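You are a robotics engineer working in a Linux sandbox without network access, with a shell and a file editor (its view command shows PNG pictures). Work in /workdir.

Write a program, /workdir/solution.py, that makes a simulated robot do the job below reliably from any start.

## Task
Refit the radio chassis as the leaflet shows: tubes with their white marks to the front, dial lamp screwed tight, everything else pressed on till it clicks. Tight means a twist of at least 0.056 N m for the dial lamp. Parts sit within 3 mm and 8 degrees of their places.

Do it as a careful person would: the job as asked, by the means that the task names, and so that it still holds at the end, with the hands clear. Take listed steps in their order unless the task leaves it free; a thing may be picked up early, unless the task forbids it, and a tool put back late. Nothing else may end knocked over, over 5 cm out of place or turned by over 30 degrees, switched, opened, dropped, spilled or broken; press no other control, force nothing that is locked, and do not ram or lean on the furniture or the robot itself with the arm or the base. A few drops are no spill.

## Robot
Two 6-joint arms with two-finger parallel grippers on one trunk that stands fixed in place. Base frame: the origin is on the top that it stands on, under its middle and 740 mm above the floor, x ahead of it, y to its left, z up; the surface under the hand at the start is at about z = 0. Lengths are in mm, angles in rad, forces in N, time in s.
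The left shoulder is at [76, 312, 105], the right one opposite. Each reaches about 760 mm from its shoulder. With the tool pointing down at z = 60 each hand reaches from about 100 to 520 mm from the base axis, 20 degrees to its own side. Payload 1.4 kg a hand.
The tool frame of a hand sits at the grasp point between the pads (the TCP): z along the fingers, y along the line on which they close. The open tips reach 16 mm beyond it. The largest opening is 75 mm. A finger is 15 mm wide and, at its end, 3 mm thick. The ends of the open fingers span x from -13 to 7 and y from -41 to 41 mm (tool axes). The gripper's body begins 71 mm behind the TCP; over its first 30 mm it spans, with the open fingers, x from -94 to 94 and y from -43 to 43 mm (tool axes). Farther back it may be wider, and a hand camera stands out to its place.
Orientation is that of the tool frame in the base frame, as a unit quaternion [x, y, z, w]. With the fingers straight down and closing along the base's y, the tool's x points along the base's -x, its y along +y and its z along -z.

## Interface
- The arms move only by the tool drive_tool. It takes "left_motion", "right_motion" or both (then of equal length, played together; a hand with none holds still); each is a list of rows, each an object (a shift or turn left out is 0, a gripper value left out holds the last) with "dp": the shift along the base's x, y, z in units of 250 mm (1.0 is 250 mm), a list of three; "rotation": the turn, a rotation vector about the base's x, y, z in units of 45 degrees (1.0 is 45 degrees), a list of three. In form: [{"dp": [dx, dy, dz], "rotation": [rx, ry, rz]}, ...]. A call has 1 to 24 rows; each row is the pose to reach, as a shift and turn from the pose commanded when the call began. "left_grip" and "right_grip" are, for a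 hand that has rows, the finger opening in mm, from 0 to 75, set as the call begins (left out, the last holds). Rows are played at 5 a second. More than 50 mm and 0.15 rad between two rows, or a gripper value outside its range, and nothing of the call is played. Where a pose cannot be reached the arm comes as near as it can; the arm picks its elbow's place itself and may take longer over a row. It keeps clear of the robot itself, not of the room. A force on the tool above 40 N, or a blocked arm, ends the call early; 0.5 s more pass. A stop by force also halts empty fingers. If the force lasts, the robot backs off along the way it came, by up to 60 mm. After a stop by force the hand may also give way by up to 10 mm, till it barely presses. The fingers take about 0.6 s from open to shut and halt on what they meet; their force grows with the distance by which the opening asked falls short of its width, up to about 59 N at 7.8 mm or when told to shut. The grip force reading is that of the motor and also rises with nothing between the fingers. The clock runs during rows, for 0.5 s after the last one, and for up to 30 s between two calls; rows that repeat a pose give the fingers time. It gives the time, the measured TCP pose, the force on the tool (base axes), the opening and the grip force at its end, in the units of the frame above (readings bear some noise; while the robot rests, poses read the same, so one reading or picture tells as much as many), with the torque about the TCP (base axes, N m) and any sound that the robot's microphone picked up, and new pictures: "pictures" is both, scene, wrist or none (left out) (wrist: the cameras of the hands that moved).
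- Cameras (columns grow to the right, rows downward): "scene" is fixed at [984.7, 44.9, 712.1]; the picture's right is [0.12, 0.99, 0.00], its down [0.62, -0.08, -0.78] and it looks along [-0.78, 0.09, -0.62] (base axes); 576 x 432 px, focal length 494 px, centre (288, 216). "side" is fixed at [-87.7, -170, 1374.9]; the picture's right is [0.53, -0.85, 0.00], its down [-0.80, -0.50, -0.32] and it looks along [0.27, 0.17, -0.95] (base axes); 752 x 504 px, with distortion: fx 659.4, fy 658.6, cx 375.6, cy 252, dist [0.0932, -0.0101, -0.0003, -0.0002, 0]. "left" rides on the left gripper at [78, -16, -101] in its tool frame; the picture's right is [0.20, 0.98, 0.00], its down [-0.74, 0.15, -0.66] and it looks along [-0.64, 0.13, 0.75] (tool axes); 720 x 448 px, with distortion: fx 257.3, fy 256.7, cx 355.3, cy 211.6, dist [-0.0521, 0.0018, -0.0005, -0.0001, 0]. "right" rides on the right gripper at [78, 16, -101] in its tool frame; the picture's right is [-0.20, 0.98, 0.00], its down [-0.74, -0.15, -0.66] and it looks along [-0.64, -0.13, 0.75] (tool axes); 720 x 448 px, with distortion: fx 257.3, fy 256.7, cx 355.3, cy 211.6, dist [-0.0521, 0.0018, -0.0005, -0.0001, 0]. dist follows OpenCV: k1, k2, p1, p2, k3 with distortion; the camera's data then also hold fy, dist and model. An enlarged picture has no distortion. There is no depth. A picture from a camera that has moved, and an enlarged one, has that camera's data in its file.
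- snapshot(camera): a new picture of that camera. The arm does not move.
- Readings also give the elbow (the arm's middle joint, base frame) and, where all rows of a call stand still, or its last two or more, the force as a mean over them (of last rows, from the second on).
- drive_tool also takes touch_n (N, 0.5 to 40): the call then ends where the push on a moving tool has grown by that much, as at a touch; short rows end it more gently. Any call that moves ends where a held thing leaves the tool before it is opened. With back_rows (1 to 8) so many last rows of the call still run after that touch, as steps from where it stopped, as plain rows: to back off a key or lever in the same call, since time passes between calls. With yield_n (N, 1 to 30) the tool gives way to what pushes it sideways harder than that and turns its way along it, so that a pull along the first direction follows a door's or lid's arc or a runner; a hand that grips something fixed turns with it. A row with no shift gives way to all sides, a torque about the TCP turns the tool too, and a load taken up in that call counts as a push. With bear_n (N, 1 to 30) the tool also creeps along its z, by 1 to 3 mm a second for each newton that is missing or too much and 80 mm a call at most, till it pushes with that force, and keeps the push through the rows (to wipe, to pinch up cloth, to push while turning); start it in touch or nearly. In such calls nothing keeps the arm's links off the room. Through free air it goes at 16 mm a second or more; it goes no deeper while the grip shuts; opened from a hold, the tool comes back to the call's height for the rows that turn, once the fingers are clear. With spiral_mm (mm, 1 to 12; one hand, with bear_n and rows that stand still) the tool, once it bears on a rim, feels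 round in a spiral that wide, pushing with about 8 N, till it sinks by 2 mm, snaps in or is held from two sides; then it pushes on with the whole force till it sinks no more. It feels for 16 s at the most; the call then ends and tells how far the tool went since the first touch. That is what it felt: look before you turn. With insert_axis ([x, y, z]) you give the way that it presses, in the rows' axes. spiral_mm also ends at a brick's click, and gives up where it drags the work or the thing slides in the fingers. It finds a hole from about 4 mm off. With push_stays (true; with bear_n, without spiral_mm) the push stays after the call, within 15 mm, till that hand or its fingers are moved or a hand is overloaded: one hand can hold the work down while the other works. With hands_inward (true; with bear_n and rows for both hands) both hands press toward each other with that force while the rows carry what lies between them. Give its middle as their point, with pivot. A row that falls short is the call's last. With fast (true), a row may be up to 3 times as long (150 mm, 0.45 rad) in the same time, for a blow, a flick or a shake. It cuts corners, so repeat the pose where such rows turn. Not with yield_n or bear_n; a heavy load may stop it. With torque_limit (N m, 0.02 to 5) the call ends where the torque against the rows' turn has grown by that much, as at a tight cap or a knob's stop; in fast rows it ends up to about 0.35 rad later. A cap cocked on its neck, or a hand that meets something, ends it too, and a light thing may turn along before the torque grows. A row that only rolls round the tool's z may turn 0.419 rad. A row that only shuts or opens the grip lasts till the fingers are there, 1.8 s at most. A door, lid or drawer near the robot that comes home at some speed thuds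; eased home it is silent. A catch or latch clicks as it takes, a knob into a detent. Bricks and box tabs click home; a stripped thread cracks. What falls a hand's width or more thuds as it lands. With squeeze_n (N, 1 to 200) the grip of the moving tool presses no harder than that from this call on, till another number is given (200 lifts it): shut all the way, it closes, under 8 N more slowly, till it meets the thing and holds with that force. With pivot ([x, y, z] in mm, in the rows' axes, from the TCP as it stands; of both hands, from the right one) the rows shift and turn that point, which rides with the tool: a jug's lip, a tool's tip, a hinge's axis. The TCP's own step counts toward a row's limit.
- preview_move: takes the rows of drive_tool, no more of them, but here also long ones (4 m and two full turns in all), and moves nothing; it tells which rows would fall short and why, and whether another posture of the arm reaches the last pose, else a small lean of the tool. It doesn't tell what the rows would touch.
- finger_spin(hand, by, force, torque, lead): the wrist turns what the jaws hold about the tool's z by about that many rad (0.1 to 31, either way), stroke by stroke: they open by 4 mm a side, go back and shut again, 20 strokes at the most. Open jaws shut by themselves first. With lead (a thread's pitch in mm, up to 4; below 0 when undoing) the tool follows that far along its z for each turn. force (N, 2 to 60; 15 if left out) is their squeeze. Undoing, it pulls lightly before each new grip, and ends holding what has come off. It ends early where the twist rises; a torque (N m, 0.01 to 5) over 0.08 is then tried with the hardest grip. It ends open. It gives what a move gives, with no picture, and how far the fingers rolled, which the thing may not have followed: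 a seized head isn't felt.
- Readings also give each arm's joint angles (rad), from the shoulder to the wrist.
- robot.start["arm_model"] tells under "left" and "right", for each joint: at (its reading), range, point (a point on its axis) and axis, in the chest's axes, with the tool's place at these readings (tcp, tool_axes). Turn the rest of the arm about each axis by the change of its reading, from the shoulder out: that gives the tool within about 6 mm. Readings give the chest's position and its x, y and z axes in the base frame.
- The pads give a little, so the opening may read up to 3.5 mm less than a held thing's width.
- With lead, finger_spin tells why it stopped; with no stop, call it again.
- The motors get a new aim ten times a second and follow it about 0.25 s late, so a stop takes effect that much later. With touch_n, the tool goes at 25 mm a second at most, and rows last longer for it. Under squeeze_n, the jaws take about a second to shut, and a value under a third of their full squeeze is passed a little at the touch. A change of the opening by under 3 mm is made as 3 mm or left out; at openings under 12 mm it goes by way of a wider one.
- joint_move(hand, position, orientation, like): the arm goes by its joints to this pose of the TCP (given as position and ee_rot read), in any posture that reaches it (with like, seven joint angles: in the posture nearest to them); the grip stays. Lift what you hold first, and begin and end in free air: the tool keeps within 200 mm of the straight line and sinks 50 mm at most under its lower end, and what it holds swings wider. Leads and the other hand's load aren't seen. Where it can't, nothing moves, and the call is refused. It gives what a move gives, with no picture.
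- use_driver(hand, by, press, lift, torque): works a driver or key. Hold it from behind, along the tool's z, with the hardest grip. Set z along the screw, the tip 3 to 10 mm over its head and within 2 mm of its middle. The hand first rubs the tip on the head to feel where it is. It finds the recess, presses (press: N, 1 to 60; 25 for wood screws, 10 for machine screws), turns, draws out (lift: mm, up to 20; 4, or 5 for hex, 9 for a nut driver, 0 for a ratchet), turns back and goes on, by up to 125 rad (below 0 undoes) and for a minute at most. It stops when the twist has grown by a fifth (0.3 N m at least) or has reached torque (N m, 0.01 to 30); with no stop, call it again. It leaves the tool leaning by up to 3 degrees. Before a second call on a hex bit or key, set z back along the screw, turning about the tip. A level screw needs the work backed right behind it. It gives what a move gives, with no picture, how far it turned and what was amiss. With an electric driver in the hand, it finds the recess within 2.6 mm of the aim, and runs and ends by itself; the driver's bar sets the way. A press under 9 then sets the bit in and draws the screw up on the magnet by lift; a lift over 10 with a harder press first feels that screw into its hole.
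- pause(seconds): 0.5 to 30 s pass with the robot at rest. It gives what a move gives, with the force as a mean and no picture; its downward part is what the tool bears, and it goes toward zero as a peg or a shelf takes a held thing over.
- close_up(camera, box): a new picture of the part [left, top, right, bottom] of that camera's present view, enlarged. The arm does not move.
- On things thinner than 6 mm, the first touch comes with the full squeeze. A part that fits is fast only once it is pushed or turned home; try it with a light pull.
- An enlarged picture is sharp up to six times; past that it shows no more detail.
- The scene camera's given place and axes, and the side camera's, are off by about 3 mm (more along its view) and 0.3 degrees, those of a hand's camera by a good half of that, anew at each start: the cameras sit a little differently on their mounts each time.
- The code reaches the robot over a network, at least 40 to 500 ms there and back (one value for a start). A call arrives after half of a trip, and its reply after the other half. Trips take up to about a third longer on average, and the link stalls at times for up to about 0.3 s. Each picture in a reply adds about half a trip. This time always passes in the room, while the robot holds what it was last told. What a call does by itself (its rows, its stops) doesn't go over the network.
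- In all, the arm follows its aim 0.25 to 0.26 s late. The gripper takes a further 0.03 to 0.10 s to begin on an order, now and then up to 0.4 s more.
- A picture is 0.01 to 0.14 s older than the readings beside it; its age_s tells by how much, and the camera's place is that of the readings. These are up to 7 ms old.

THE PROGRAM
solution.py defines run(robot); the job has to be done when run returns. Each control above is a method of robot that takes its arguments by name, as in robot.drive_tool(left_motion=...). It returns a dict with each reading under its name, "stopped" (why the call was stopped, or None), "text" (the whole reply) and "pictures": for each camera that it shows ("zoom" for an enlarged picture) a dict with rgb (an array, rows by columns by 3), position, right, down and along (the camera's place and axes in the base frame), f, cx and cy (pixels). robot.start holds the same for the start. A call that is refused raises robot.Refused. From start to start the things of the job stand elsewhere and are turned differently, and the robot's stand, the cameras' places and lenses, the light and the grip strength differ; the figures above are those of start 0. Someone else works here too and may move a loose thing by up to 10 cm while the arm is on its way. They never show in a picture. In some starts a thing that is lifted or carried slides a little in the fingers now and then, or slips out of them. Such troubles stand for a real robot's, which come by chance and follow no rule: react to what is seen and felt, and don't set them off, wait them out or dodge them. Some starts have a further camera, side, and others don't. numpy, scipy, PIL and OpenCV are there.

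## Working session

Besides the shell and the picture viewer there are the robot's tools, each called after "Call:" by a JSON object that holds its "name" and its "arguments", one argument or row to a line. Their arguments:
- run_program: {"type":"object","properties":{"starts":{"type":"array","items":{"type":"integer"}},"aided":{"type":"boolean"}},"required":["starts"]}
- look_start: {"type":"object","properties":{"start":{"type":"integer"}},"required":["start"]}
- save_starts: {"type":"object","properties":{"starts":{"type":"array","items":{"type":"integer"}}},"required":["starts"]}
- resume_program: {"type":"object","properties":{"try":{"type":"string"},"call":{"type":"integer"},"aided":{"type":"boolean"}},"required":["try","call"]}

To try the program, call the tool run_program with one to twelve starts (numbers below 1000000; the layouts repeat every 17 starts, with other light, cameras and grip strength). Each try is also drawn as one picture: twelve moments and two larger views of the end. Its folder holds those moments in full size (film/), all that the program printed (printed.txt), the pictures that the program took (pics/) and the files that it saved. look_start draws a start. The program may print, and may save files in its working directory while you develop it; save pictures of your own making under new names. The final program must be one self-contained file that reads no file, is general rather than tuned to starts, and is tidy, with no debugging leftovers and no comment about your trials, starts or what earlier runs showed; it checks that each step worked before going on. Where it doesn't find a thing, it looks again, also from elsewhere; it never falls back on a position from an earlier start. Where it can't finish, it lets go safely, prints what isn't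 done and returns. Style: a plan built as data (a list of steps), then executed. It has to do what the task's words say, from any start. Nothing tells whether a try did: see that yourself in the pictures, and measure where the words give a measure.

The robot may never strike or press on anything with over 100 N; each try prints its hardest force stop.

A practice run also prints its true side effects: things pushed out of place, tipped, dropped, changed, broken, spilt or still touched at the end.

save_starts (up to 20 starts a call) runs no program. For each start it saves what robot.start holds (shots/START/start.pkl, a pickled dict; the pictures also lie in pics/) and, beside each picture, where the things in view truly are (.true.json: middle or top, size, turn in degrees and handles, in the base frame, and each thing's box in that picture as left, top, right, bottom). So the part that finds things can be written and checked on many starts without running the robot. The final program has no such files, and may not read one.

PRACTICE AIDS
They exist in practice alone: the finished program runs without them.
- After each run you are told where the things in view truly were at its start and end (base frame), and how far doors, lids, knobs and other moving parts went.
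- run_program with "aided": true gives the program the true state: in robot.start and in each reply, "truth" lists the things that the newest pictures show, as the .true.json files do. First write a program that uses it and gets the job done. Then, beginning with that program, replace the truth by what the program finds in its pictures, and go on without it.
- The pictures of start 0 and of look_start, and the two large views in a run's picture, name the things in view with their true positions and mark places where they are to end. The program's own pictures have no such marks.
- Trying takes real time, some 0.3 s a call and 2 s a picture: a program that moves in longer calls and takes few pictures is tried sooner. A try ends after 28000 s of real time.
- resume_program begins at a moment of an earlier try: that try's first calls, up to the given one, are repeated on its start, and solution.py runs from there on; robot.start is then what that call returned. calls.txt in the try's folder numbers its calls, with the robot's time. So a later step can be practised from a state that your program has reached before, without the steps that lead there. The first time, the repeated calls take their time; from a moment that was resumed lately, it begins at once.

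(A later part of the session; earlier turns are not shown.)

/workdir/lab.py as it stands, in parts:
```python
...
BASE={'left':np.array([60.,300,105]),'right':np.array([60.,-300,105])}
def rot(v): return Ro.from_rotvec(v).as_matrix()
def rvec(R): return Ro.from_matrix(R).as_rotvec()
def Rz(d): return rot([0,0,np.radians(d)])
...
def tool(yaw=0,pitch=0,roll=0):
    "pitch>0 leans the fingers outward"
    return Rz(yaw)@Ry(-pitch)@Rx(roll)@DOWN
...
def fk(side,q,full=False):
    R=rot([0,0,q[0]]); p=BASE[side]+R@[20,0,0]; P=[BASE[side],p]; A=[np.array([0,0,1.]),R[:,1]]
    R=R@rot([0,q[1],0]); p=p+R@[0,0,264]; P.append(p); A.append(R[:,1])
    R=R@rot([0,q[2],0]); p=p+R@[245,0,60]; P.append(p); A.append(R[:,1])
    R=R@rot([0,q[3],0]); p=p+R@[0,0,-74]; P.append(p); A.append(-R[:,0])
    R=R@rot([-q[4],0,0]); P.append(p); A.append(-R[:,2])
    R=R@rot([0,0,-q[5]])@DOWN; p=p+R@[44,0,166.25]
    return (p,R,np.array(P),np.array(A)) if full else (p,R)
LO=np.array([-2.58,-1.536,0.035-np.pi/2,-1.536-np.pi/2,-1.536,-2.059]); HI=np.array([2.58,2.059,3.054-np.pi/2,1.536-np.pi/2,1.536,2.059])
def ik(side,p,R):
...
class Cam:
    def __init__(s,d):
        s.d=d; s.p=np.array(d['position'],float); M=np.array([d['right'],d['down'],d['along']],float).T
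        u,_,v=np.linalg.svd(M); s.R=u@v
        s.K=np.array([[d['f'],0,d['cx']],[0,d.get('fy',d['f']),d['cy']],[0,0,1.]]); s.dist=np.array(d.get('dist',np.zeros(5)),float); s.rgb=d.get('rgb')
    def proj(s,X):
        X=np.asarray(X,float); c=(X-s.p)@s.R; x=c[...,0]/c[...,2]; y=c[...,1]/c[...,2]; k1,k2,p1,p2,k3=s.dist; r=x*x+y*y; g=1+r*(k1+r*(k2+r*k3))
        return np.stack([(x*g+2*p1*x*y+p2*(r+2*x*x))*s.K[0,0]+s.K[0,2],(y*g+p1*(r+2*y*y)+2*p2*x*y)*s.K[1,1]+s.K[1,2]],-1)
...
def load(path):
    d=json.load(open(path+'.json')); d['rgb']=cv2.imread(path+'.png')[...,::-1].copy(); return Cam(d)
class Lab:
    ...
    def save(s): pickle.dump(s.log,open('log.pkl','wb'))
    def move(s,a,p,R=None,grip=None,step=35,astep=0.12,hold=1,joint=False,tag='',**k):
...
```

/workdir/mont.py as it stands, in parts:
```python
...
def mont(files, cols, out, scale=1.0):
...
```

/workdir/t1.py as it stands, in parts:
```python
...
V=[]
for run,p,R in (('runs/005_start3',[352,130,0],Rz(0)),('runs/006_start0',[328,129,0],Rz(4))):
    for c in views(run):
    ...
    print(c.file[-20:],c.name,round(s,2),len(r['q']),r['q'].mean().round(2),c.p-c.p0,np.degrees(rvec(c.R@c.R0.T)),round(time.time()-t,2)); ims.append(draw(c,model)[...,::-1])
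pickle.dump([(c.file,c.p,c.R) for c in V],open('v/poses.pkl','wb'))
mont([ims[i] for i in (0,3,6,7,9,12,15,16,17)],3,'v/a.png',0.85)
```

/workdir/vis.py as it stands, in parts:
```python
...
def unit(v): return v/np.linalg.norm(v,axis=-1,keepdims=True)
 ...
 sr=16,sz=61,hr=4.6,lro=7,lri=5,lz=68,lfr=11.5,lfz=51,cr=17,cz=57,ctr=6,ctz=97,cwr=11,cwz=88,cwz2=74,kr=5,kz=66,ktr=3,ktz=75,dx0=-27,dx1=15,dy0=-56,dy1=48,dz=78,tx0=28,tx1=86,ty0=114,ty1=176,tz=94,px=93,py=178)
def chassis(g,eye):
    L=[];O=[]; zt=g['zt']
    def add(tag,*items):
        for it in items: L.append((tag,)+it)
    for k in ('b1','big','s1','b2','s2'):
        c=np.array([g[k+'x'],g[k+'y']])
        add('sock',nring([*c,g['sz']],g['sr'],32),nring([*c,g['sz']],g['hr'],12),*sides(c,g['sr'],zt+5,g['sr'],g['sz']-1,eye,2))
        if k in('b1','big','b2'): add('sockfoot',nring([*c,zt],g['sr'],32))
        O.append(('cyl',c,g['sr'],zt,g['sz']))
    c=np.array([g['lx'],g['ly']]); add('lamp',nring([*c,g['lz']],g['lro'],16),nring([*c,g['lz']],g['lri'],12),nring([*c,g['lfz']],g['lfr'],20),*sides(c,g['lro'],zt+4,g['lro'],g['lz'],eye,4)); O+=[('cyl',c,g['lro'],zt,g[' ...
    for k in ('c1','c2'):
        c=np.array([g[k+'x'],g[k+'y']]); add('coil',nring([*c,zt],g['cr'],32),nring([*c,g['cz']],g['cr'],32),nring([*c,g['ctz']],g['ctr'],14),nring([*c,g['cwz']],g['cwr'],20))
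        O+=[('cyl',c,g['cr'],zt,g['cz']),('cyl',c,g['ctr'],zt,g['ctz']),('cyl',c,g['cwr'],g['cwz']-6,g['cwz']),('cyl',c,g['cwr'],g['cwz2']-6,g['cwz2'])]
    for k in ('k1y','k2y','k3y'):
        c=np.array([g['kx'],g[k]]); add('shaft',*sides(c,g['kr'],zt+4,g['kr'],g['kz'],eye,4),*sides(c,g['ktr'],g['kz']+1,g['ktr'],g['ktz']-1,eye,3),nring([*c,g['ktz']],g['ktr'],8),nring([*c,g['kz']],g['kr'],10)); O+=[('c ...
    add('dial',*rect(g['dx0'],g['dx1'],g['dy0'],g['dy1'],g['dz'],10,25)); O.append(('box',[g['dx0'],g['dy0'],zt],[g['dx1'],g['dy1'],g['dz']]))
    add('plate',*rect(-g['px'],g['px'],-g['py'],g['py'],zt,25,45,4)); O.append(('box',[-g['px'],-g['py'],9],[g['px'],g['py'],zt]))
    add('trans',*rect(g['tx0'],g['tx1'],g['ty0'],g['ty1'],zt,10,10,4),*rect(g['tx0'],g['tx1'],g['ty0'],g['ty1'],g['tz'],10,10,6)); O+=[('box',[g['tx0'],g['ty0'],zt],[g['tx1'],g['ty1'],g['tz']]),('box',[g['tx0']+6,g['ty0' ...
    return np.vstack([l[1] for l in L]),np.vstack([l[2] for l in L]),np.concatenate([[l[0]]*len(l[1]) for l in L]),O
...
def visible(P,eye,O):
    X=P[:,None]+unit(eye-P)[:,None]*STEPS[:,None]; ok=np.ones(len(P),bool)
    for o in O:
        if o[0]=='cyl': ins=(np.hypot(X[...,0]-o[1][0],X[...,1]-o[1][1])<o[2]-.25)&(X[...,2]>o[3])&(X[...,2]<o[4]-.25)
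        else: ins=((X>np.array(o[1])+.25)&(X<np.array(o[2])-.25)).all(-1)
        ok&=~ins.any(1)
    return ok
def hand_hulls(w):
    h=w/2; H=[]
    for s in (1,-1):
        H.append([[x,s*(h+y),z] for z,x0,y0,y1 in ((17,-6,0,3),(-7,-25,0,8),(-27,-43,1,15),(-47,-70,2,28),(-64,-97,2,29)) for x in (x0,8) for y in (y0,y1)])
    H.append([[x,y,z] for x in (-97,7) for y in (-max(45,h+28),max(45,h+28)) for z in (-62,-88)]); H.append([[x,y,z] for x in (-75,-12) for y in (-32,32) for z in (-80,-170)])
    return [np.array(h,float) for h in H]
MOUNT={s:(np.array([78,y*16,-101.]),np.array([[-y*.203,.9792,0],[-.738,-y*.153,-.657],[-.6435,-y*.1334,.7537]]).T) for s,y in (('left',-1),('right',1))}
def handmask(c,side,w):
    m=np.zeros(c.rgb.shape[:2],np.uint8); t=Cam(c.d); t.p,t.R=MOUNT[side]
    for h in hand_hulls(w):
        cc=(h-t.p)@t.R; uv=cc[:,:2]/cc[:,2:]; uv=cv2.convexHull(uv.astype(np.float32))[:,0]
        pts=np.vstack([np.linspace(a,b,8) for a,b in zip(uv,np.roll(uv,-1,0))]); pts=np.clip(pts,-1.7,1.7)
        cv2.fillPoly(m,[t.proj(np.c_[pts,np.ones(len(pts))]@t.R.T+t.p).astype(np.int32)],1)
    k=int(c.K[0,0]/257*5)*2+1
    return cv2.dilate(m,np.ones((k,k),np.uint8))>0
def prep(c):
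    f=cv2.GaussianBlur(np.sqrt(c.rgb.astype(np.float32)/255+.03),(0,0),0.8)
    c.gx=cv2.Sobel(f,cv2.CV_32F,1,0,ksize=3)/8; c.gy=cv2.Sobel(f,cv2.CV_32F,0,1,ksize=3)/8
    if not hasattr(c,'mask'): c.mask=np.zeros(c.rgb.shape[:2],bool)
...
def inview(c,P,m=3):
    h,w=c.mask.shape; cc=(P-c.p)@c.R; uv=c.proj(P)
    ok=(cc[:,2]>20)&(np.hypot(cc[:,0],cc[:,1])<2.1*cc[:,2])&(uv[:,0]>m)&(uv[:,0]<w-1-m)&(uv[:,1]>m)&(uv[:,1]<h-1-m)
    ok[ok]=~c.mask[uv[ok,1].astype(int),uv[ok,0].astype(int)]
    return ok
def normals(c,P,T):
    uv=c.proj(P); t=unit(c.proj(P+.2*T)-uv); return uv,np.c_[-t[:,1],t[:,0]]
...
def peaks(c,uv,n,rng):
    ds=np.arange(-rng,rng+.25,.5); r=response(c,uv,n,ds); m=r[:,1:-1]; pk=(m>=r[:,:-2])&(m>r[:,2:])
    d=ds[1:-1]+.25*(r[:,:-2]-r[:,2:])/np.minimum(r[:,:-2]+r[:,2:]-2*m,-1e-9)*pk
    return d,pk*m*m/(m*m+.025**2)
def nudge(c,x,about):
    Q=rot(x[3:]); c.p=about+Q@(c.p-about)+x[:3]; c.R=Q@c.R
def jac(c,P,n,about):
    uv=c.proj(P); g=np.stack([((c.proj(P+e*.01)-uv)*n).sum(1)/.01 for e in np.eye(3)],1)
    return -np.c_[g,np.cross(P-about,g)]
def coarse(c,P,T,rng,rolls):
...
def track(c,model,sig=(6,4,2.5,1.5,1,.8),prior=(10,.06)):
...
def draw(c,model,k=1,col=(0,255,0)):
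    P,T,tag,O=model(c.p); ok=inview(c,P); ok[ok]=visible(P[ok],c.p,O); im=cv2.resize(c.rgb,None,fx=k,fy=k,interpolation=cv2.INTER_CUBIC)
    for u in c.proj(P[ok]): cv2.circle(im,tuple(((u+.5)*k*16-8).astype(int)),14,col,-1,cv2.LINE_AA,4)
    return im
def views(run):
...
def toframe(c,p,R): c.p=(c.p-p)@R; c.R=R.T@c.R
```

View /workdir/v/a.png

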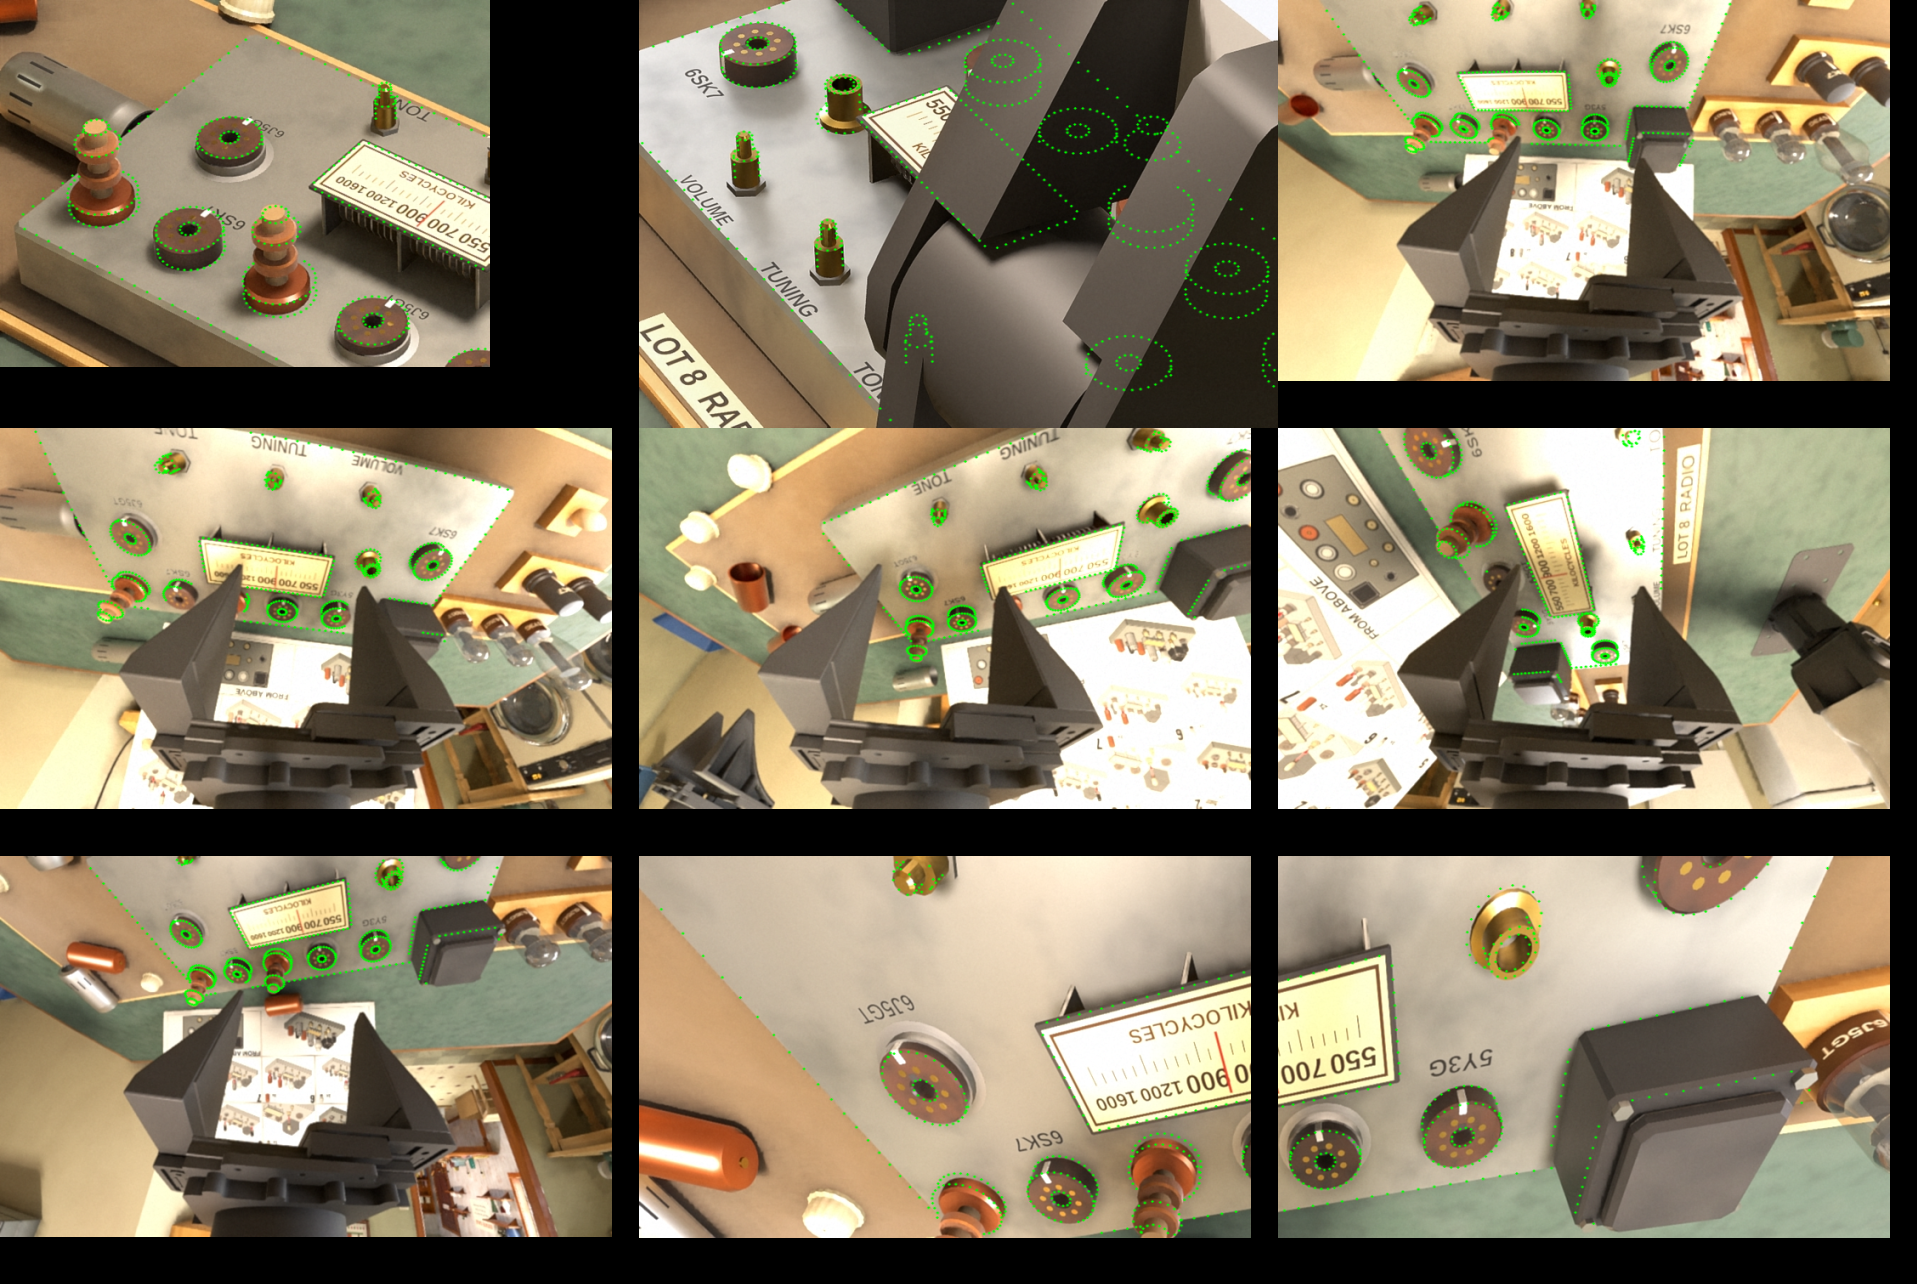

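```bash
cd /workdir; sed -i "s/s.K=np.array(\[\[d\['f'\],0,d\['cx'\]\],\[0,d.get('fy',d\['f'\]),d\['cy'\]\]/s.K=np.array([[d['f'],0,d['cx']-HALF],[0,d.get('fy',d['f']),d['cy']-HALF]/; s/^DOWN=/HALF=.5\nDOWN=/" lab.py; cat > t2.py <<'E'
from vis import *; from mont import mont; import time,sys,lab
lab.HALF=float(sys.argv[1])
V=[]
for run,p,R in (('runs/005_start3',[352,130,0],Rz(0)),('runs/006_start0',[328,129,0],Rz(4))):
    for c in views(run):
        if run.endswith('0') and (c.name not in BASE or c.e['n']>32): continue
        if '005_zoom' in c.file: continue
        prep(c); V.append(c)
old={f:(p,R) for f,p,R in pickle.load(open('v/poses.pkl','rb'))}
groups=[]
for c in V:
    c.p,c.R=old[c.file]
    if c.name in BASE and c.K[0,0]>300: groups[-1].append(c); c.p,c.R=groups[-1][0].p,groups[-1][0].R
    elif c.name not in BASE and any(g[0].name==c.name for g in groups): g=next(g for g in groups if g[0].name==c.name); g.append(c); c.p,c.R=g[0].p,g[0].R
    else: groups.append([c])
g=dict(G); g.update(cr=15.5,tz=92); keys=[k for k in g if k not in('zt','cwz2')]; g0=dict(g)
for s in (4,3,3,2,2,2,1.5,1.5,1,1,1,.8,.8,.8):
    n=len(keys)+6*len(groups); H=np.zeros((n,n)); b=np.zeros(n); rs=[];tags=[];qs=[]
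    for gi,gr in enumerate(groups):
        for c in gr:
            sc=s if c.K[0,0]>300 else max(s/2,.7)
            P,T,tag,O=chassis(g,c.p); ok=inview(c,P); ok[ok]=visible(P[ok],c.p,O); P,T=P[ok],T[ok]
            uv,nn=normals(c,P,T); d,w=peaks(c,uv,nn,np.ceil(3*sc+1)); k=w*np.exp(-.5*(d/sc)**2); q=k.sum(1); m=(k*d).sum(1)/(q+1e-9); q=q/(q+.15)
            J=np.zeros((len(P),n)); J[:,len(keys)+6*gi:len(keys)+6*gi+6]=jac(c,P,nn,c.p)
            for i,key in enumerate(keys):
                J[:,i]=((c.proj(chassis({**g,key:g[key]+.01},c.p)[0][ok])-uv)*nn).sum(1)/.01
            H+=(J.T*q)@J; b+=(J.T*q)@m; rs.append(m);qs.append(q);tags.append(tag[ok])
    H+=np.diag([.5]*len(keys)+[.001,.001,.001,10,10,10]*len(groups))
    for key,val in (('px',93),('py',178)): i=keys.index(key); H[i,i]+=1e4; b[i]+=1e4*(val-g[key])
    x=np.linalg.solve(H,b)
    for i,key in enumerate(keys): g[key]+=x[i]
    for gi,gr in enumerate(groups):
        for c in gr: nudge(c,x[len(keys)+6*gi:][:6],c.p)
    rs,qs,tags=map(np.concatenate,(rs,qs,tags))
print(np.sqrt((qs*rs**2).sum()/qs.sum()),qs.mean(),{t:(round(qs[tags==t].mean(),2),round(np.sqrt((qs*rs**2)[tags==t].sum()/qs[tags==t].sum()),2)) for t in set(tags)})
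print({k:round(float(v),1) for k,v in g.items()})
pickle.dump(g,open('v/g.pkl','wb'))
ims=[draw(c,lambda e:chassis(g,e))[...,::-1] for c in V]
mont([ims[i] for i in (0,2,15,16,19,20,23,24,28)],3,'v/a.png',0.85)
E
python3 t2.py 0 & python3 t2.py .5; wait
```

```text
0.5364049456813567 0.6753497258767884 {np.str_('dial'): (np.float64(0.73), np.float64(0.52)), np.str_('sockfoot'): (np.float64(0.72), np.float64(0.46)), np.str_('trans'): (np.float64(0.53), np.float64(0.71)), np.str_('lamp'): (np.float64(0.67), np.float64(0.56)), np.str_('coil'): (np.float64(0.69), np.float64(0.5)), np.str_('plate'): (np.float64(0.74), np.float64(0.44)), np.str_('shaft'): (np.float64(0.62), np.float64(0.54)), np.str_('sock'): (np.float64(0.66), np.float64(0.58))}
{'zt': 49.0, 'b1x': -23.8, 'b1y': 139.7, 'bigx': 57.9, 'bigy': 71.7, 's1x': 57.8, 's1y': 11.8, 'b2x': 57.8, 'b2y': -98.0, 's2x': -8.0, 's2y': -124.9, 'lx': -11.9, 'ly': 84.7, 'c1x': 57.9, 'c1y': -44.1, 'c2x': 57.9, 'c2y': -151.8, 'kx': -69.8, 'k1y': 64.8, 'k2y': -5.0, 'k3y': -74.9, 'sr': 16.3, 'sz': 59.9, 'hr': 4.2, 'lro': 7.4, 'lri': 5.1, 'lz': 66.8, 'lfr': 11.2, 'lfz': 49.8, 'cr': 15.6, 'cz': 55.7, 'ctr': 5.5, 'ctz': 98.9, 'cwr': 10.4, 'cwz': 88.9, 'cwz2': 74.0, 'kr': 5.7, 'kz': 64.8, 'ktr': 2.9, 'ktz': 73.8, 'dx0': -26.1, 'dx1': 14.2, 'dy0': -55.3, 'dy1': 46.5, 'dz': 79.1, 'tx0': 29.5, 'tx1': 88.1, 'ty0': 113.4, 'ty1': 173.3, 'tz': 93.3, 'px': 93.0, 'py': 178.0}
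0.5261969269989629 0.6773319251825384 {np.str_('shaft'): (np.float64(0.62), np.float64(0.53)), np.str_('sock'): (np.float64(0.66), np.float64(0.58)), np.str_('dial'): (np.float64(0.73), np.float64(0.47)), np.str_('lamp'): (np.float64(0.67), np.float64(0.53)), np.str_('coil'): (np.float64(0.7), np.float64(0.5)), np.str_('plate'): (np.float64(0.74), np.float64(0.42)), np.str_('sockfoot'): (np.float64(0.73), np.float64(0.45)), np.str_('trans'): (np.float64(0.52), np.float64(0.7))}
{'zt': 49.0, 'b1x': -23.8, 'b1y': 139.7, 'bigx': 57.9, 'bigy': 71.7, 's1x': 57.8, 's1y': 11.8, 'b2x': 57.8, 'b2y': -98.0, 's2x': -8.0, 's2y': -124.9, 'lx': -11.9, 'ly': 84.7, 'c1x': 57.8, 'c1y': -44.1, 'c2x': 57.8, 'c2y': -151.9, 'kx': -69.8, 'k1y': 64.8, 'k2y': -5.0, 'k3y': -74.9, 'sr': 16.3, 'sz': 59.9, 'hr': 4.2, 'lro': 7.4, 'lri': 5.1, 'lz': 66.8, 'lfr': 11.2, 'lfz': 49.7, 'cr': 15.6, 'cz': 55.7, 'ctr': 5.5, 'ctz': 98.9, 'cwr': 10.4, 'cwz': 88.9, 'cwz2': 74.0, 'kr': 5.7, 'kz': 64.8, 'ktr': 2.9, 'ktz': 73.8, 'dx0': -26.1, 'dx1': 14.2, 'dy0': -55.3, 'dy1': 46.6, 'dz': 79.2, 'tx0': 29.5, 'tx1': 88.0, 'ty0': 113.6, 'ty1': 173.3, 'tz': 93.2, 'px': 93.0, 'py': 178.0}
```

```bash
cd /workdir
python3 - <<'E'
import re
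s=open('vis.py').read()
a=s.index('G=dict('); b=s.index('def chassis')
s=s[:a]+"""G=dict(zt=49,b1x=-24,b1y=140,bigx=58,bigy=72,s1x=58,s1y=12,b2x=58,b2y=-98,s2x=-8,s2y=-125,lx=-12,ly=85,c1x=58,c1y=-44,c2x=58,c2y=-152,kx=-70,k1y=65,k2y=-5,k3y=-75,
 sr=16.3,sz=60,hr=4.2,lro=7.4,lri=5.1,lz=67,lfr=11.2,lfz=49.8,cr=15.6,cz=55.8,ctr=5.5,ctz=99,cwr=10.4,cwz=89,cwz2=74,kr=5.7,kz=65,ktr=2.9,ktz=74,dx0=-26.1,dx1=14.2,dy0=-55.3,dy1=46.7,dz=79.2,tx0=29.6,tx1=88.1,ty0=113.8,ty1=173.6,tz=93.3,px=93.1,py=178.2)
"""+s[b:]
open('vis.py','w').write(s)
E
cat > solution.py <<'E'
import sys,os; sys.path.insert(0,'/workdir')
from vis import *
def run(robot):
    L=Lab(robot); S=robot.start['pictures']; rng=np.random.default_rng(1)
    ch=np.array([t['centre'] for t in robot.start['truth'] if t['name']=='radio chassis'][0])*[1,1,0]
    H=np.vstack(hand_hulls(75)+[[[83+a,b,-105+c] for a in(-15,15) for b in (-30,30) for c in (-15,15)]])
    def ok(p,R):
        X=H@R.T+p; return X[:,2].min()>120 and X[:,0].max()<490 and (X[:,2].min()>135 or X[:,1].max()<ch[1]+240)
    for a,s in (('left',1),('right',-1)): L.move(a,L.cmd[a][0]+[0,0,60],tool(0,20)); L.move(a,[330,s*330,200],tool(s*10,20),joint=True)
    for a,s in (('left',1),('right',-1)):
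        n=0
        while n<36:
            p=np.array([rng.uniform(230,450),ch[1]+s*rng.uniform(-110,260),rng.uniform(135,240)]); az=np.degrees(np.arctan2(p[1]-s*300,p[0]-60))
            R=tool(az+rng.uniform(-90,90),rng.uniform(-25,50),rng.uniform(-20,20)); q=ik(a,p,R)
            if q is None or (q<LO+.06).any() or (q>HI-.06).any() or q[2]<-1.0 or not ok(p,R): continue
            c=Cam(S[a]); c.p=p+R@MOUNT[a][0]-ch; c.R=R@MOUNT[a][1]; c.mask=handmask(Cam(S[a]),a,75)
            if inview(c,chassis(G,c.p)[0]).sum()<450: continue
            q0=ik(a,*L.cmd[a])
            if not all(ok(*fk(a,q0+(q-q0)*t)) for t in np.linspace(0,1,12)): continue
            L.move(a,p,R,joint=True,hold=2,pictures='wrist'); n+=1
        L.move(a,L.cmd[a][0]+[0,0,1]); L.move(a,[330,s*330,200],tool(s*10,20),joint=True)
    L.save()
E
```

```text
(no output)
```

Call:
{"name": "run_program", "arguments": {
  "starts": [13,16],
  "aided": true
}}

```text
start 13: the program ran to its end; ended at 228 s after 80 calls; force stops 0; side effects: none; picture: runs/007_start13/film.png
truly, at the start (base frame, mm): radio chassis middle [352.0, 30.0, 57.0], turned -90.0 degrees; large glass tube middle [415.0, 400.0, 67.0], turned -90.0 degrees; small glass tube middle [415.0, 335.0, 53.0], turned -70.0 degrees; small glass tube middle [415.0, 270.0, 53.0], turned -105.0 degrees; black metal tube middle [340.0, 400.0, 44.0], turned -115.0 degrees; black metal tube middle [340.0, 335.0, 44.0], turned -80.0 degrees; silver tube shield middle [477.0, -192.0, 27.0], turned 52.0 degrees; silver tube shield middle [252.0, -400.0, 27.0], turned -139.0 degrees; copper coil cover middle [482.0, -262.0, 24.0], turned -28.0 degrees; copper coil cover middle [440.0, -367.0, 27.0], turned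 -2.0 degrees; cream knob middle [337.0, -213.0, 19.0], turned -174.0 degrees; cream knob middle [148.0, -248.0, 10.0], turned 149.0 degrees; cream knob middle [199.0, -336.0, 15.0], turned -128.0 degrees; dial lamp middle [265.0, 310.0, 33.0], turned -90.0 degrees; brown felt board middle [340.0, 30.0, 13.0], turned -90.0 degrees; radio leaflet middle [625.0, 20.0, 133.0], turned -89.0 degrees
truly, at the end (base frame, mm): radio chassis middle [352.0, 30.0, 57.0], turned -90.0 degrees; large glass tube middle [415.0, 400.0, 67.0], turned -90.0 degrees; small glass tube middle [415.0, 335.0, 53.0], turned -70.0 degrees; small glass tube middle [415.0, 270.0, 53.0], turned -105.0 degrees; black metal tube middle [340.0, 400.0, 44.0], turned -115.0 degrees; black metal tube middle [340.0, 335.0, 44.0], turned -80.0 degrees; silver tube shield middle [477.0, -192.0, 27.0], turned 52.0 degrees; silver tube shield middle [252.0, -400.0, 27.0], turned -139.0 degrees; copper coil cover middle [482.0, -262.0, 24.0], turned -28.0 degrees; copper coil cover middle [440.0, -367.0, 27.0], turned -2.0 degrees; cream knob middle [337.0, -213.0, 19.0], turned -174.0 degrees; cream knob middle [148.0, -248.0, 10.0], turned 149.0 degrees; cream knob middle [199.0, -336.0, 15.0], turned -128.0 degrees; dial lamp middle [265.0, 310.0, 33.0], turned -90.0 degrees; brown felt board middle [340.0, 30.0, 13.0], turned -90.0 degrees; radio leaflet middle [625.0, 20.0, 133.0], turned -89.0 degrees

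start 16: the program ran to its end; ended at 268 s after 80 calls; force stops 0; side effects: none; picture: runs/007_start16/film.png
truly, at the start (base frame, mm): radio chassis middle [369.0, 42.0, 57.0], turned -90.0 degrees; large glass tube middle [431.0, 412.0, 67.0], turned -90.0 degrees; small glass tube middle [431.0, 347.0, 53.0], turned -70.0 degrees; small glass tube middle [431.0, 282.0, 53.0], turned -105.0 degrees; black metal tube middle [356.0, 412.0, 44.0], turned -115.0 degrees; black metal tube middle [356.0, 347.0, 44.0], turned -80.0 degrees; silver tube shield middle [422.0, -210.0, 29.0], turned 30.0 degrees; silver tube shield middle [452.0, -348.0, 29.0], turned 16.0 degrees; copper coil cover middle [344.0, -210.0, 27.0], turned -26.0 degrees; copper coil cover middle [260.0, -199.0, 27.0], turned 84.0 degrees; cream knob middle [384.0, -357.0, 19.0], turned 69.0 degrees; cream knob middle [148.0, -280.0, 10.0], turned -6.0 degrees; cream knob middle [203.0, -373.0, 10.0], turned 32.0 degrees; dial lamp middle [281.0, 322.0, 33.0], turned -90.0 degrees; brown felt board middle [357.0, 42.0, 13.0], turned -90.0 degrees; radio leaflet middle [612.0, -31.0, 133.0], turned -88.0 degrees
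truly, at the end (base frame, mm): radio chassis middle [369.0, 42.0, 57.0], turned -90.0 degrees; large glass tube middle [431.0, 412.0, 67.0], turned -90.0 degrees; small glass tube middle [431.0, 347.0, 53.0], turned -70.0 degrees; small glass tube middle [431.0, 282.0, 53.0], turned -105.0 degrees; black metal tube middle [356.0, 412.0, 44.0], turned -115.0 degrees; black metal tube middle [356.0, 347.0, 44.0], turned -80.0 degrees; silver tube shield middle [422.0, -210.0, 29.0], turned 30.0 degrees; silver tube shield middle [452.0, -348.0, 29.0], turned 16.0 degrees; copper coil cover middle [344.0, -210.0, 27.0], turned -26.0 degrees; copper coil cover middle [260.0, -199.0, 27.0], turned 84.0 degrees; cream knob middle [384.0, -357.0, 19.0], turned 69.0 degrees; cream knob middle [148.0, -280.0, 10.0], turned -6.0 degrees; cream knob middle [203.0, -373.0, 10.0], turned 32.0 degrees; dial lamp middle [281.0, 322.0, 33.0], turned -90.0 degrees; brown felt board middle [357.0, 42.0, 13.0], turned -90.0 degrees; radio leaflet middle [612.0, -31.0, 133.0], turned -88.0 degrees
```

```bash
ls /workdir/runs
```

```text
002_start0
004_start3
005_start3
006_start0
007_start13
007_start16
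```

```bash
cd /workdir; for r in 13 16; do ls -l --time-style=full-iso runs/007_start$r/solution.py runs/007_start$r/log.pkl runs/007_start$r/film.png | cut -c24-; done; cat > t3.py <<'E'
from vis import *; import sys
run=sys.argv[1]; ch=np.array(eval(sys.argv[2])); out=[]; model=lambda e: chassis(G,e)
for c in views(run):
    p0,R0=c.p.copy(),c.R.copy(); toframe(c,ch,np.eye(3)); prep(c)
    P,T,tag,O=model(c.p); ok=inview(c,P); ok[ok]=visible(P[ok],c.p,O)
    s=coarse(c,P[ok],T[ok],.12,np.radians([-4,-2,0,2,4])); r=track(c,model)
    out.append(dict(side=c.name,e=c.e,p0=p0,R0=R0,p=c.p+ch,R=c.R,H=r['H'],q=r['q'].mean(),n=len(r['q']),s=s))
pickle.dump(out,open(run+'/fit.pkl','wb'))
print(np.array([o['q'] for o in out]))
E
python3 t3.py runs/007_start13 [352,30,0] & python3 t3.py runs/007_start16 [369,42,0]; wait
python3 - <<'E'
from vis import *
for run in ('runs/007_start13',):
  F=pickle.load(open(run+'/fit.pkl','rb'))
  for o in F[:14]+F[36:50]:
    a=o['side']; st=o['e']['state']; p=np.array(st[a+'_position']); R=Ro.from_quat(st[a+'_ee_rot']).as_matrix()
    D=o['R']@o['R0'].T; pt=o['p']+D@(p-o['p0']); Rt=D@R
    q=ik(a,p,R); qt=ik(a,pt,Rt); qc=ik(a,*o['e']['cmd'][a])
    print(a[0],'%.2f'%o['q'],pt-p,np.degrees(rvec(D)),'q',q,'dq',np.degrees(qt-q) if qt is not None else None,'db',np.degrees(q-qc))
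E
```

```text
t 1638161 1970-01-01 00:00:00.000000000 +0000 runs/007_start13/film.png
t  461548 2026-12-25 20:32:24.107296088 +0000 runs/007_start13/log.pkl
t    1494 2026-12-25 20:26:54.887143832 +0000 runs/007_start13/solution.py
t 1593651 1970-01-01 00:00:00.000000000 +0000 runs/007_start16/film.png
t  461850 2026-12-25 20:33:00.140517351 +0000 runs/007_start16/log.pkl
t    1494 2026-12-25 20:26:55.712829193 +0000 runs/007_start16/solution.py
[0.72 0.68 0.71 0.65 0.68 0.64 0.66 0.71 0.69 0.67 0.7  0.73 0.72 0.71 0.7  0.67 0.7  0.71 0.67 0.7  0.67 0.7  0.7  0.7  0.67 0.7  0.66 0.67 0.74 0.71 0.7  0.68 0.68
 0.71 0.69 0.69 0.75 0.76 0.75 0.71 0.67 0.78 0.7  0.72 0.73 0.75 0.77 0.77 0.72 0.76 0.74 0.76 0.74 0.76 0.75 0.79 0.77 0.72 0.77 0.74 0.74 0.76 0.78 0.74 0.69 0.76
 0.74 0.74 0.73 0.77 0.79 0.77]
[0.74 0.73 0.72 0.71 0.71 0.7  0.71 0.74 0.74 0.72 0.74 0.75 0.74 0.73 0.75 0.69 0.74 0.74 0.7  0.74 0.72 0.73 0.76 0.74 0.72 0.74 0.67 0.69 0.76 0.74 0.74 0.72 0.72
 0.75 0.72 0.74 0.7  0.75 0.75 0.71 0.68 0.77 0.71 0.72 0.73 0.74 0.77 0.75 0.7  0.77 0.72 0.76 0.72 0.75 0.74 0.76 0.76 0.73 0.77 0.73 0.73 0.76 0.77 0.74 0.7  0.74
 0.76 0.74 0.73 0.73 0.74 0.78]
l 0.72 [-0.98  1.73 -2.65] [0.57 0.28 1.44] q [-1.07  0.17 -0.26 -0.26 -0.17  0.53] dq [-0.09  0.34  0.1   0.45 -0.53 -1.46] db [ 0.04 -1.09  1.42 -0.57  0.84 -0.64]
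l 0.68 [-1.35  3.29 -1.51] [0.91 0.31 1.41] q [-0.74 -0.28  0.27 -0.31  0.33  1.32] dq [-0.22 -0.17  0.27  0.26 -0.93 -1.5 ] db [-0.66  0.47 -0.47  0.33 -1.07 -0.97]
l 0.71 [-0.94  2.78 -3.31] [0.75 0.62 0.72] q [-1.07  0.25 -0.25 -0.59 -0.29 -0.58] dq [ 0.04  0.23  0.04  0.88 -0.22 -0.71] db [ 0.5  -0.84  0.95  0.76  1.11  1.03]
l 0.65 [-2.45  2.8  -1.12] [0.56 0.59 1.47] q [-0.48  0.36 -0.44 -0.26  0.41  1.41] dq [-0.08 -0.46  0.7  -0.05 -0.72 -1.51] db [-0.16 -0.98  1.18 -0.91 -0.76 -0.76]
l 0.68 [-0.62  1.17  0.14] [0.2  0.52 1.08] q [-0.7  -0.28  0.29 -0.35 -0.24 -0.7 ] dq [ 0.16  0.35 -0.41  0.82 -0.12 -0.95] db [ 0.1   0.56 -0.64  0.61  0.65  0.65]
l 0.64 [-2.2  -0.79 -0.49] [-0.04  0.08  1.27] q [-0.57  0.19 -0.18 -0.21 -0.24  0.42] dq [-0.26  0.1  -0.04  0.36 -0.24 -1.55] db [-0.36 -1.1   1.34 -0.53  0.46 -0.63]
l 0.66 [-0.88  1.99  2.22] [-0.16  0.99  1.14] q [ 0.04 -0.28  0.12 -0.16  0.27  0.52] dq [ 0.59  0.8  -1.24  1.29 -0.06 -0.59] db [-0.41  0.4  -1.04 -0.34 -0.83 -0.63]
l 0.71 [-0.73  3.25 -2.5 ] [1.04 0.59 1.19] q [-0.96 -0.04  0.1  -0.62  0.15  0.32] dq [-0.03  0.24 -0.07  0.88 -0.74 -0.98] db [-0.01 -0.52  0.97  1.02  0.54  0.53]
l 0.69 [ 0.66  1.4  -0.08] [0.63 0.32 0.83] q [-0.53  0.1   0.09 -0.24  0.25 -0.46] dq [ 0.18  0.27 -0.3   0.47 -0.4  -0.65] db [-0.39 -0.56  0.87 -0.34 -0.93  0.67]
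l 0.67 [-0.89  1.7  -2.43] [ 0.54 -0.14  1.33] q [-1.18  0.45 -0.41 -0.12 -0.33 -0.26] dq [-0.06  0.26  0.28  0.38 -0.44 -1.45] db [-0.01 -1.24  1.33 -0.52  0.96 -0.43]
l 0.70 [-1.05  2.41 -3.07] [1.14 0.41 0.93] q [-0.87  0.38 -0.47 -0.31  0.17 -0.33] dq [-0.12  0.18  0.19  0.63 -0.79 -0.82] db [ 0.06  1.05  1.36  0.52 -0.73  0.95]
l 0.73 [ 0.24  1.97 -0.53] [0.54 0.75 0.72] q [-0.59  0.01  0.07 -0.34  0.19 -1.01] dq [ 0.29  0.41 -0.42  0.86 -0.14 -0.41] db [-0.25  0.81 -0.38  0.33 -0.73  0.53]
l 0.72 [ 0.91  2.57 -0.29] [0.44 0.87 1.15] q [-0.71 -0.04  0.14 -0.4   0.07 -1.01] dq [ 0.55  0.4  -0.44  0.94  0.05 -0.64] db [ 0.34  0.9  -0.55  0.34  0.89  0.56]
l 0.71 [-0.06  2.29 -1.15] [0.61 0.24 1.56] q [-0.94  0.37 -0.46 -0.11 -0.03 -0.09] dq [ 0.17  0.15  0.06  0.48 -0.42 -1.33] db [ 0.2  -0.79  0.95 -0.55  0.52 -0.69]
r 0.75 [-8.52  8.75  2.97] [ 3.25 -0.96 -0.86] q [ 1.08  0.09  0.11 -0.58  0.64  1.28] dq [ 1.91 -1.16  1.23 -1.29  0.49  3.49] db [-0.13 -1.08 -0.24  0.47 -1.03 -0.83]
r 0.76 [-5.47  6.84  4.74] [ 2.03 -1.9  -1.36] q [ 0.55 -0.04 -0.04 -0.43 -0.03  0.27] dq [ 1.59 -2.54  2.25 -2.44  0.88  2.9 ] db [ 0.16  0.49  1.52 -0.99  0.53  0.84]
r 0.75 [-9.69  8.65  6.09] [ 2.91 -0.92 -0.76] q [ 0.98 -0.37  0.32 -0.64  0.44  0.8 ] dq [ 3.25 -1.13  0.32 -0.36  1.99  3.99] db [-0.21  0.28 -0.49  0.79 -0.74 -0.68]
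r 0.71 [-8.3   2.84  7.88] [ 2.05 -2.16 -0.94] q [ 0.38 -0.29  0.51 -1.06 -0.03 -0.33] dq [ 1.1  -3.54  2.24 -1.51  0.83  2.16] db [ 0.43 -0.38 -0.86  0.83  0.89  0.94]
r 0.67 [-4.45 -1.17  4.58] [ 0.6  -1.79 -1.21] q [ 0.03 -0.59  0.62 -0.49 -0.68 -1.27] dq [-0.46 -3.06  1.05 -0.56 -0.15  1.19] db [ 0.56  0.   -0.49 -1.19  1.21  1.19]
r 0.78 [-1.94  3.77  1.37] [ 1.19 -2.34 -1.46] q [ 0.34 -0.12  0.29 -0.24 -0.34  1.11] dq [ 0.8  -3.    2.4  -2.83 -0.07  2.42] db [-0.35 -0.79  1.54 -0.93 -0.78 -0.83]
r 0.70 [-6.24  3.04  6.15] [ 1.73 -1.68 -0.97] q [ 0.3  -0.08  0.27 -0.85 -0.21 -0.52] dq [ 0.59 -2.91  2.36 -1.98  0.1   1.97] db [ 0.33 -0.75  1.1   1.05 -0.45  0.78]
r 0.72 [-3.42  0.02  2.25] [ 0.77 -1.75 -1.48] q [ 0.38  0.05  0.08 -0.31 -0.66 -1.43] dq [ 0.35 -3.1   3.09 -3.3   0.33  2.28] db [-0.3  -0.64  0.86 -0.4   0.94  0.71]
r 0.73 [-5.02  4.65  4.75] [ 1.62 -1.7  -1.33] q [ 0.49 -0.35  0.44 -0.49 -0.25  0.28] dq [ 1.55 -2.85  1.39 -1.53  0.66  2.95] db [-0.28  0.31 -0.52  0.54 -0.7  -1.03]
r 0.75 [-6.26  3.79  1.75] [ 2.27 -1.81 -1.71] q [ 0.7   0.13 -0.03 -0.36  0.04 -0.99] dq [ 1.09 -2.78  3.08 -3.02  0.26  2.84] db [-0.38 -0.98  1.41 -0.72 -0.53  0.41]
r 0.77 [-8.81  5.06  0.03] [ 2.91 -0.71 -1.8 ] q [ 1.15 -0.02  0.19 -0.23  0.21 -1.15] dq [ 1.81 -1.59  1.34 -1.94 -0.24  3.71] db [-0.18  0.83 -0.37 -0.93 -0.5   0.71]
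r 0.77 [-4.74  6.04  0.51] [ 1.84 -2.49 -1.09] q [ 0.49  0.04  0.03 -0.22  0.16  0.17] dq [ 1.22 -2.9   2.76 -2.55 -0.01  2.38] db [ 0.39 -0.65  1.16  0.5   0.39 -0.74]
r 0.72 [-7.89  6.31  5.01] [ 2.8  -1.3  -0.74] q [ 0.83 -0.18  0.48 -0.98  0.46  0.59] dq [ 1.89 -2.02  1.47 -1.09  1.01  2.9 ] db [-0.26  0.62 -0.76  0.84 -0.9  -0.83]
r 0.76 [-7.03  4.45  4.56] [ 1.59 -1.2  -1.15] q [ 0.67 -0.02 -0.01 -0.48 -0.44 -0.84] dq [ 1.53 -2.6   2.43 -2.92  0.95  2.8 ] db [ 0.36 -0.72  1.35 -0.75  0.69  0.69]
```

```bash
cd /workdir; cat > t4.py <<'E'
from vis import *
def grav(a,q):
    p,R,P,A=fk(a,q,True)
    ms=[(1,1.2,(P[1]+P[2])/2),(2,.9,(P[2]+P[3])/2),(3,.45,(P[3]+P[4])/2),(4,.4,P[4]),(5,.6,P[4]+R@[0,0,70])]
    return np.array([sum(m*9.81e-3*np.cross(x-P[j],[0,0,-1])@A[j] for k,m,x in ms if k>=j) for j in range(6)])
def feats(o):
    a=o['side']; st=o['e']['state']; p=np.array(st[a+'_position']); R=Ro.from_quat(st[a+'_ee_rot']).as_matrix()
    q=ik(a,p,R); _,_,P,A=fk(a,q,True); c=o['p0']; qc=ik(a,*o['e']['cmd'][a])
    J=np.vstack([np.cross(A,c-P).T,A.T]); t=grav(a,q); I=np.eye(3)
    tw=lambda ax,pt: np.r_[np.cross(ax,c-pt),ax]
    F=dict(off=J*.03,base=np.array([np.r_[e*3,0,0,0] for e in I]+[tw(e,BASE[a])*.01 for e in I]).T,
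      mount=np.array([np.r_[R@e*2,0,0,0] for e in I]+[np.r_[0,0,0,R@e*.004] for e in I]).T,
      toolrot=np.array([tw(R@e,p)*.03 for e in I]).T,
      flex=J*t*[0,.003,.003,.01,.01,.01],back=J*np.sign(q-qc)*.003,backg=J*np.tanh(t/.05)*.005,scale=J*q*.01,
      sin=np.c_[J*np.sin(q),J*np.cos(q)]*.01,
      links=np.array([np.r_[unit(P[i+1]-P[i]),0,0,0] for i in (1,2,3)]).T*2,
      axes=np.array([tw(rot([0,0,q[0]])@rot([0,pit,0])@e,P[i])*.01 for i,pit in ((1,0),(2,q[1]),(3,q[1]+q[2]),(4,q[1]+q[2]+q[3])) for e in (I[0],I[2])]).T)
    y=np.r_[o['p']-o['p0'],rvec(o['R']@o['R0'].T)]
    M=np.eye(6); d=p-c; M[:3,3:]=np.array([np.cross(e,d) for e in I]).T
    return F,y,M,o['H']
if __name__=='__main__':
  D={(run,a):[feats(o) for o in pickle.load(open(run+'/fit.pkl','rb')) if o['side']==a] for run in ('runs/007_start13','runs/007_start16') for a in BASE}
  Wt=np.diag([1/.4]*3+[1/.002]*3)
  for use in (['off'],['off','mount'],['base','mount'],['off','base','mount'],['off','base','mount','flex'],['off','base','mount','back'],['off','base','mount','flex','back'],['off','base','mount','flex','back','backg'],['off','base','mount','flex','back','scale'],['off','base','mount','flex','back','sin'],['off','base','mount','flex','back','links'],['off','base','mount','flex','back','axes'],['off','base','mount','flex','back','toolrot']):
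    row=[]
    for key,d in D.items():
        A=np.array([np.hstack([F[k] for k in use]) for F,y,M,H in d]); Y=np.array([x[1] for x in d]); Ms=np.array([x[2] for x in d]); WA=Wt@Ms@A; WY=(Wt@Ms@Y[...,None])[...,0]; res=[]
        for i in range(len(d)):
            k=np.arange(len(d))!=i; a=WA[k].reshape(-1,A.shape[2]); x=np.linalg.solve(a.T@a+np.eye(a.shape[1]),a.T@WY[k].ravel()); res.append(Ms[i]@(Y[i]-A[i]@x))
        res=np.array(res); row.append('%.2fmm %.2fdeg'%(np.sqrt((res[:,:3]**2).sum(1).mean()),np.degrees(np.sqrt((res[:,3:]**2).sum(1).mean()))))
        if use[-1]=='backg':
            i=0
            for k in use: n=d[0][0][k].shape[1]; print('     ',key[0][-2:],key[1],k,x[i:i+n]); i+=n
    print(' | '.join(row),use)
E
python3 t4.py
```

```text
1.97mm 0.45deg | 4.63mm 0.68deg | 2.64mm 0.61deg | 1.86mm 0.40deg ['off']
1.79mm 0.43deg | 3.65mm 0.58deg | 1.96mm 0.52deg | 1.83mm 0.36deg ['off', 'mount']
1.61mm 0.46deg | 3.85mm 0.98deg | 1.41mm 0.40deg | 3.06mm 0.68deg ['base', 'mount']
1.39mm 0.39deg | 1.17mm 0.36deg | 1.12mm 0.30deg | 1.32mm 0.27deg ['off', 'base', 'mount']
1.38mm 0.36deg | 1.09mm 0.30deg | 1.08mm 0.25deg | 1.23mm 0.24deg ['off', 'base', 'mount', 'flex']
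1.22mm 0.29deg | 0.72mm 0.22deg | 0.86mm 0.22deg | 0.77mm 0.19deg ['off', 'base', 'mount', 'back']
1.18mm 0.28deg | 0.67mm 0.17deg | 0.80mm 0.17deg | 0.69mm 0.13deg ['off', 'base', 'mount', 'flex', 'back']
      13 left off [ 0.02  0.13 -0.52  0.24  0.11 -0.69]
      13 left base [ 0.81  0.43 -1.09  0.09 -1.37  0.01]
      13 left mount [-0.47 -0.05 -1.26 -0.4   0.88 -0.05]
      13 left flex [ 0.    0.21  1.12 -0.06  0.9   0.  ]
      13 left back [0.57 0.28 0.28 0.34 0.68 1.1 ]
      13 left backg [ 0.    0.02 -0.09  0.64  0.06  0.  ]
      13 right off [-0.04 -0.12  0.45 -1.69 -0.26  0.88]
      13 right base [-3.82 -0.63  0.79 -0.27 -0.78 -0.01]
      13 right mount [ 0.55  0.42  0.17 -0.16 -0.1   0.05]
      13 right flex [ 0.    0.23 -0.33  0.83  0.98 -0.  ]
      13 right back [0.85 0.24 0.15 0.38 0.72 1.05]
      13 right backg [ 0.   -0.02  0.08 -0.7   0.35 -0.  ]
      16 left off [-0.17  0.49 -0.16 -0.38 -0.3  -0.34]
      16 left base [-0.19  0.36 -0.47 -0.24 -2.6  -0.06]
      16 left mount [ 0.08 -0.85 -0.7  -0.81  0.25  0.16]
      16 left flex [ 0.    0.25  0.66  0.39  1.01 -0.  ]
      16 left back [0.84 0.29 0.18 0.19 0.33 0.46]
      16 left backg [ 0.    0.08 -0.03  0.03  0.35 -0.  ]
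      16 right off [ 0.2  -0.17 -0.08  0.13  1.04 -0.29]
      16 right base [ 0.23  0.97 -0.17 -0.27 -0.82  0.07]
      16 right mount [ 0.   -0.09  0.13  0.11  0.08 -0.01]
      16 right flex [0.   0.27 0.53 0.51 1.05 0.  ]
      16 right back [0.97 0.33 0.12 0.25 0.43 0.55]
      16 right backg [ 0.   -0.03 -0.01  0.06  0.21  0.  ]
1.19mm 0.29deg | 0.68mm 0.16deg | 0.79mm 0.17deg | 0.70mm 0.13deg ['off', 'base', 'mount', 'flex', 'back', 'backg']
1.18mm 0.30deg | 0.65mm 0.17deg | 0.80mm 0.18deg | 0.68mm 0.14deg ['off', 'base', 'mount', 'flex', 'back', 'scale']
1.20mm 0.31deg | 0.63mm 0.18deg | 0.81mm 0.18deg | 0.68mm 0.14deg ['off', 'base', 'mount', 'flex', 'back', 'sin']
1.17mm 0.28deg | 0.67mm 0.16deg | 0.79mm 0.17deg | 0.68mm 0.13deg ['off', 'base', 'mount', 'flex', 'back', 'links']
1.20mm 0.29deg | 0.69mm 0.17deg | 0.81mm 0.18deg | 0.70mm 0.14deg ['off', 'base', 'mount', 'flex', 'back', 'axes']
1.18mm 0.28deg | 0.67mm 0.17deg | 0.79mm 0.17deg | 0.69mm 0.13deg ['off', 'base', 'mount', 'flex', 'back', 'toolrot']
```

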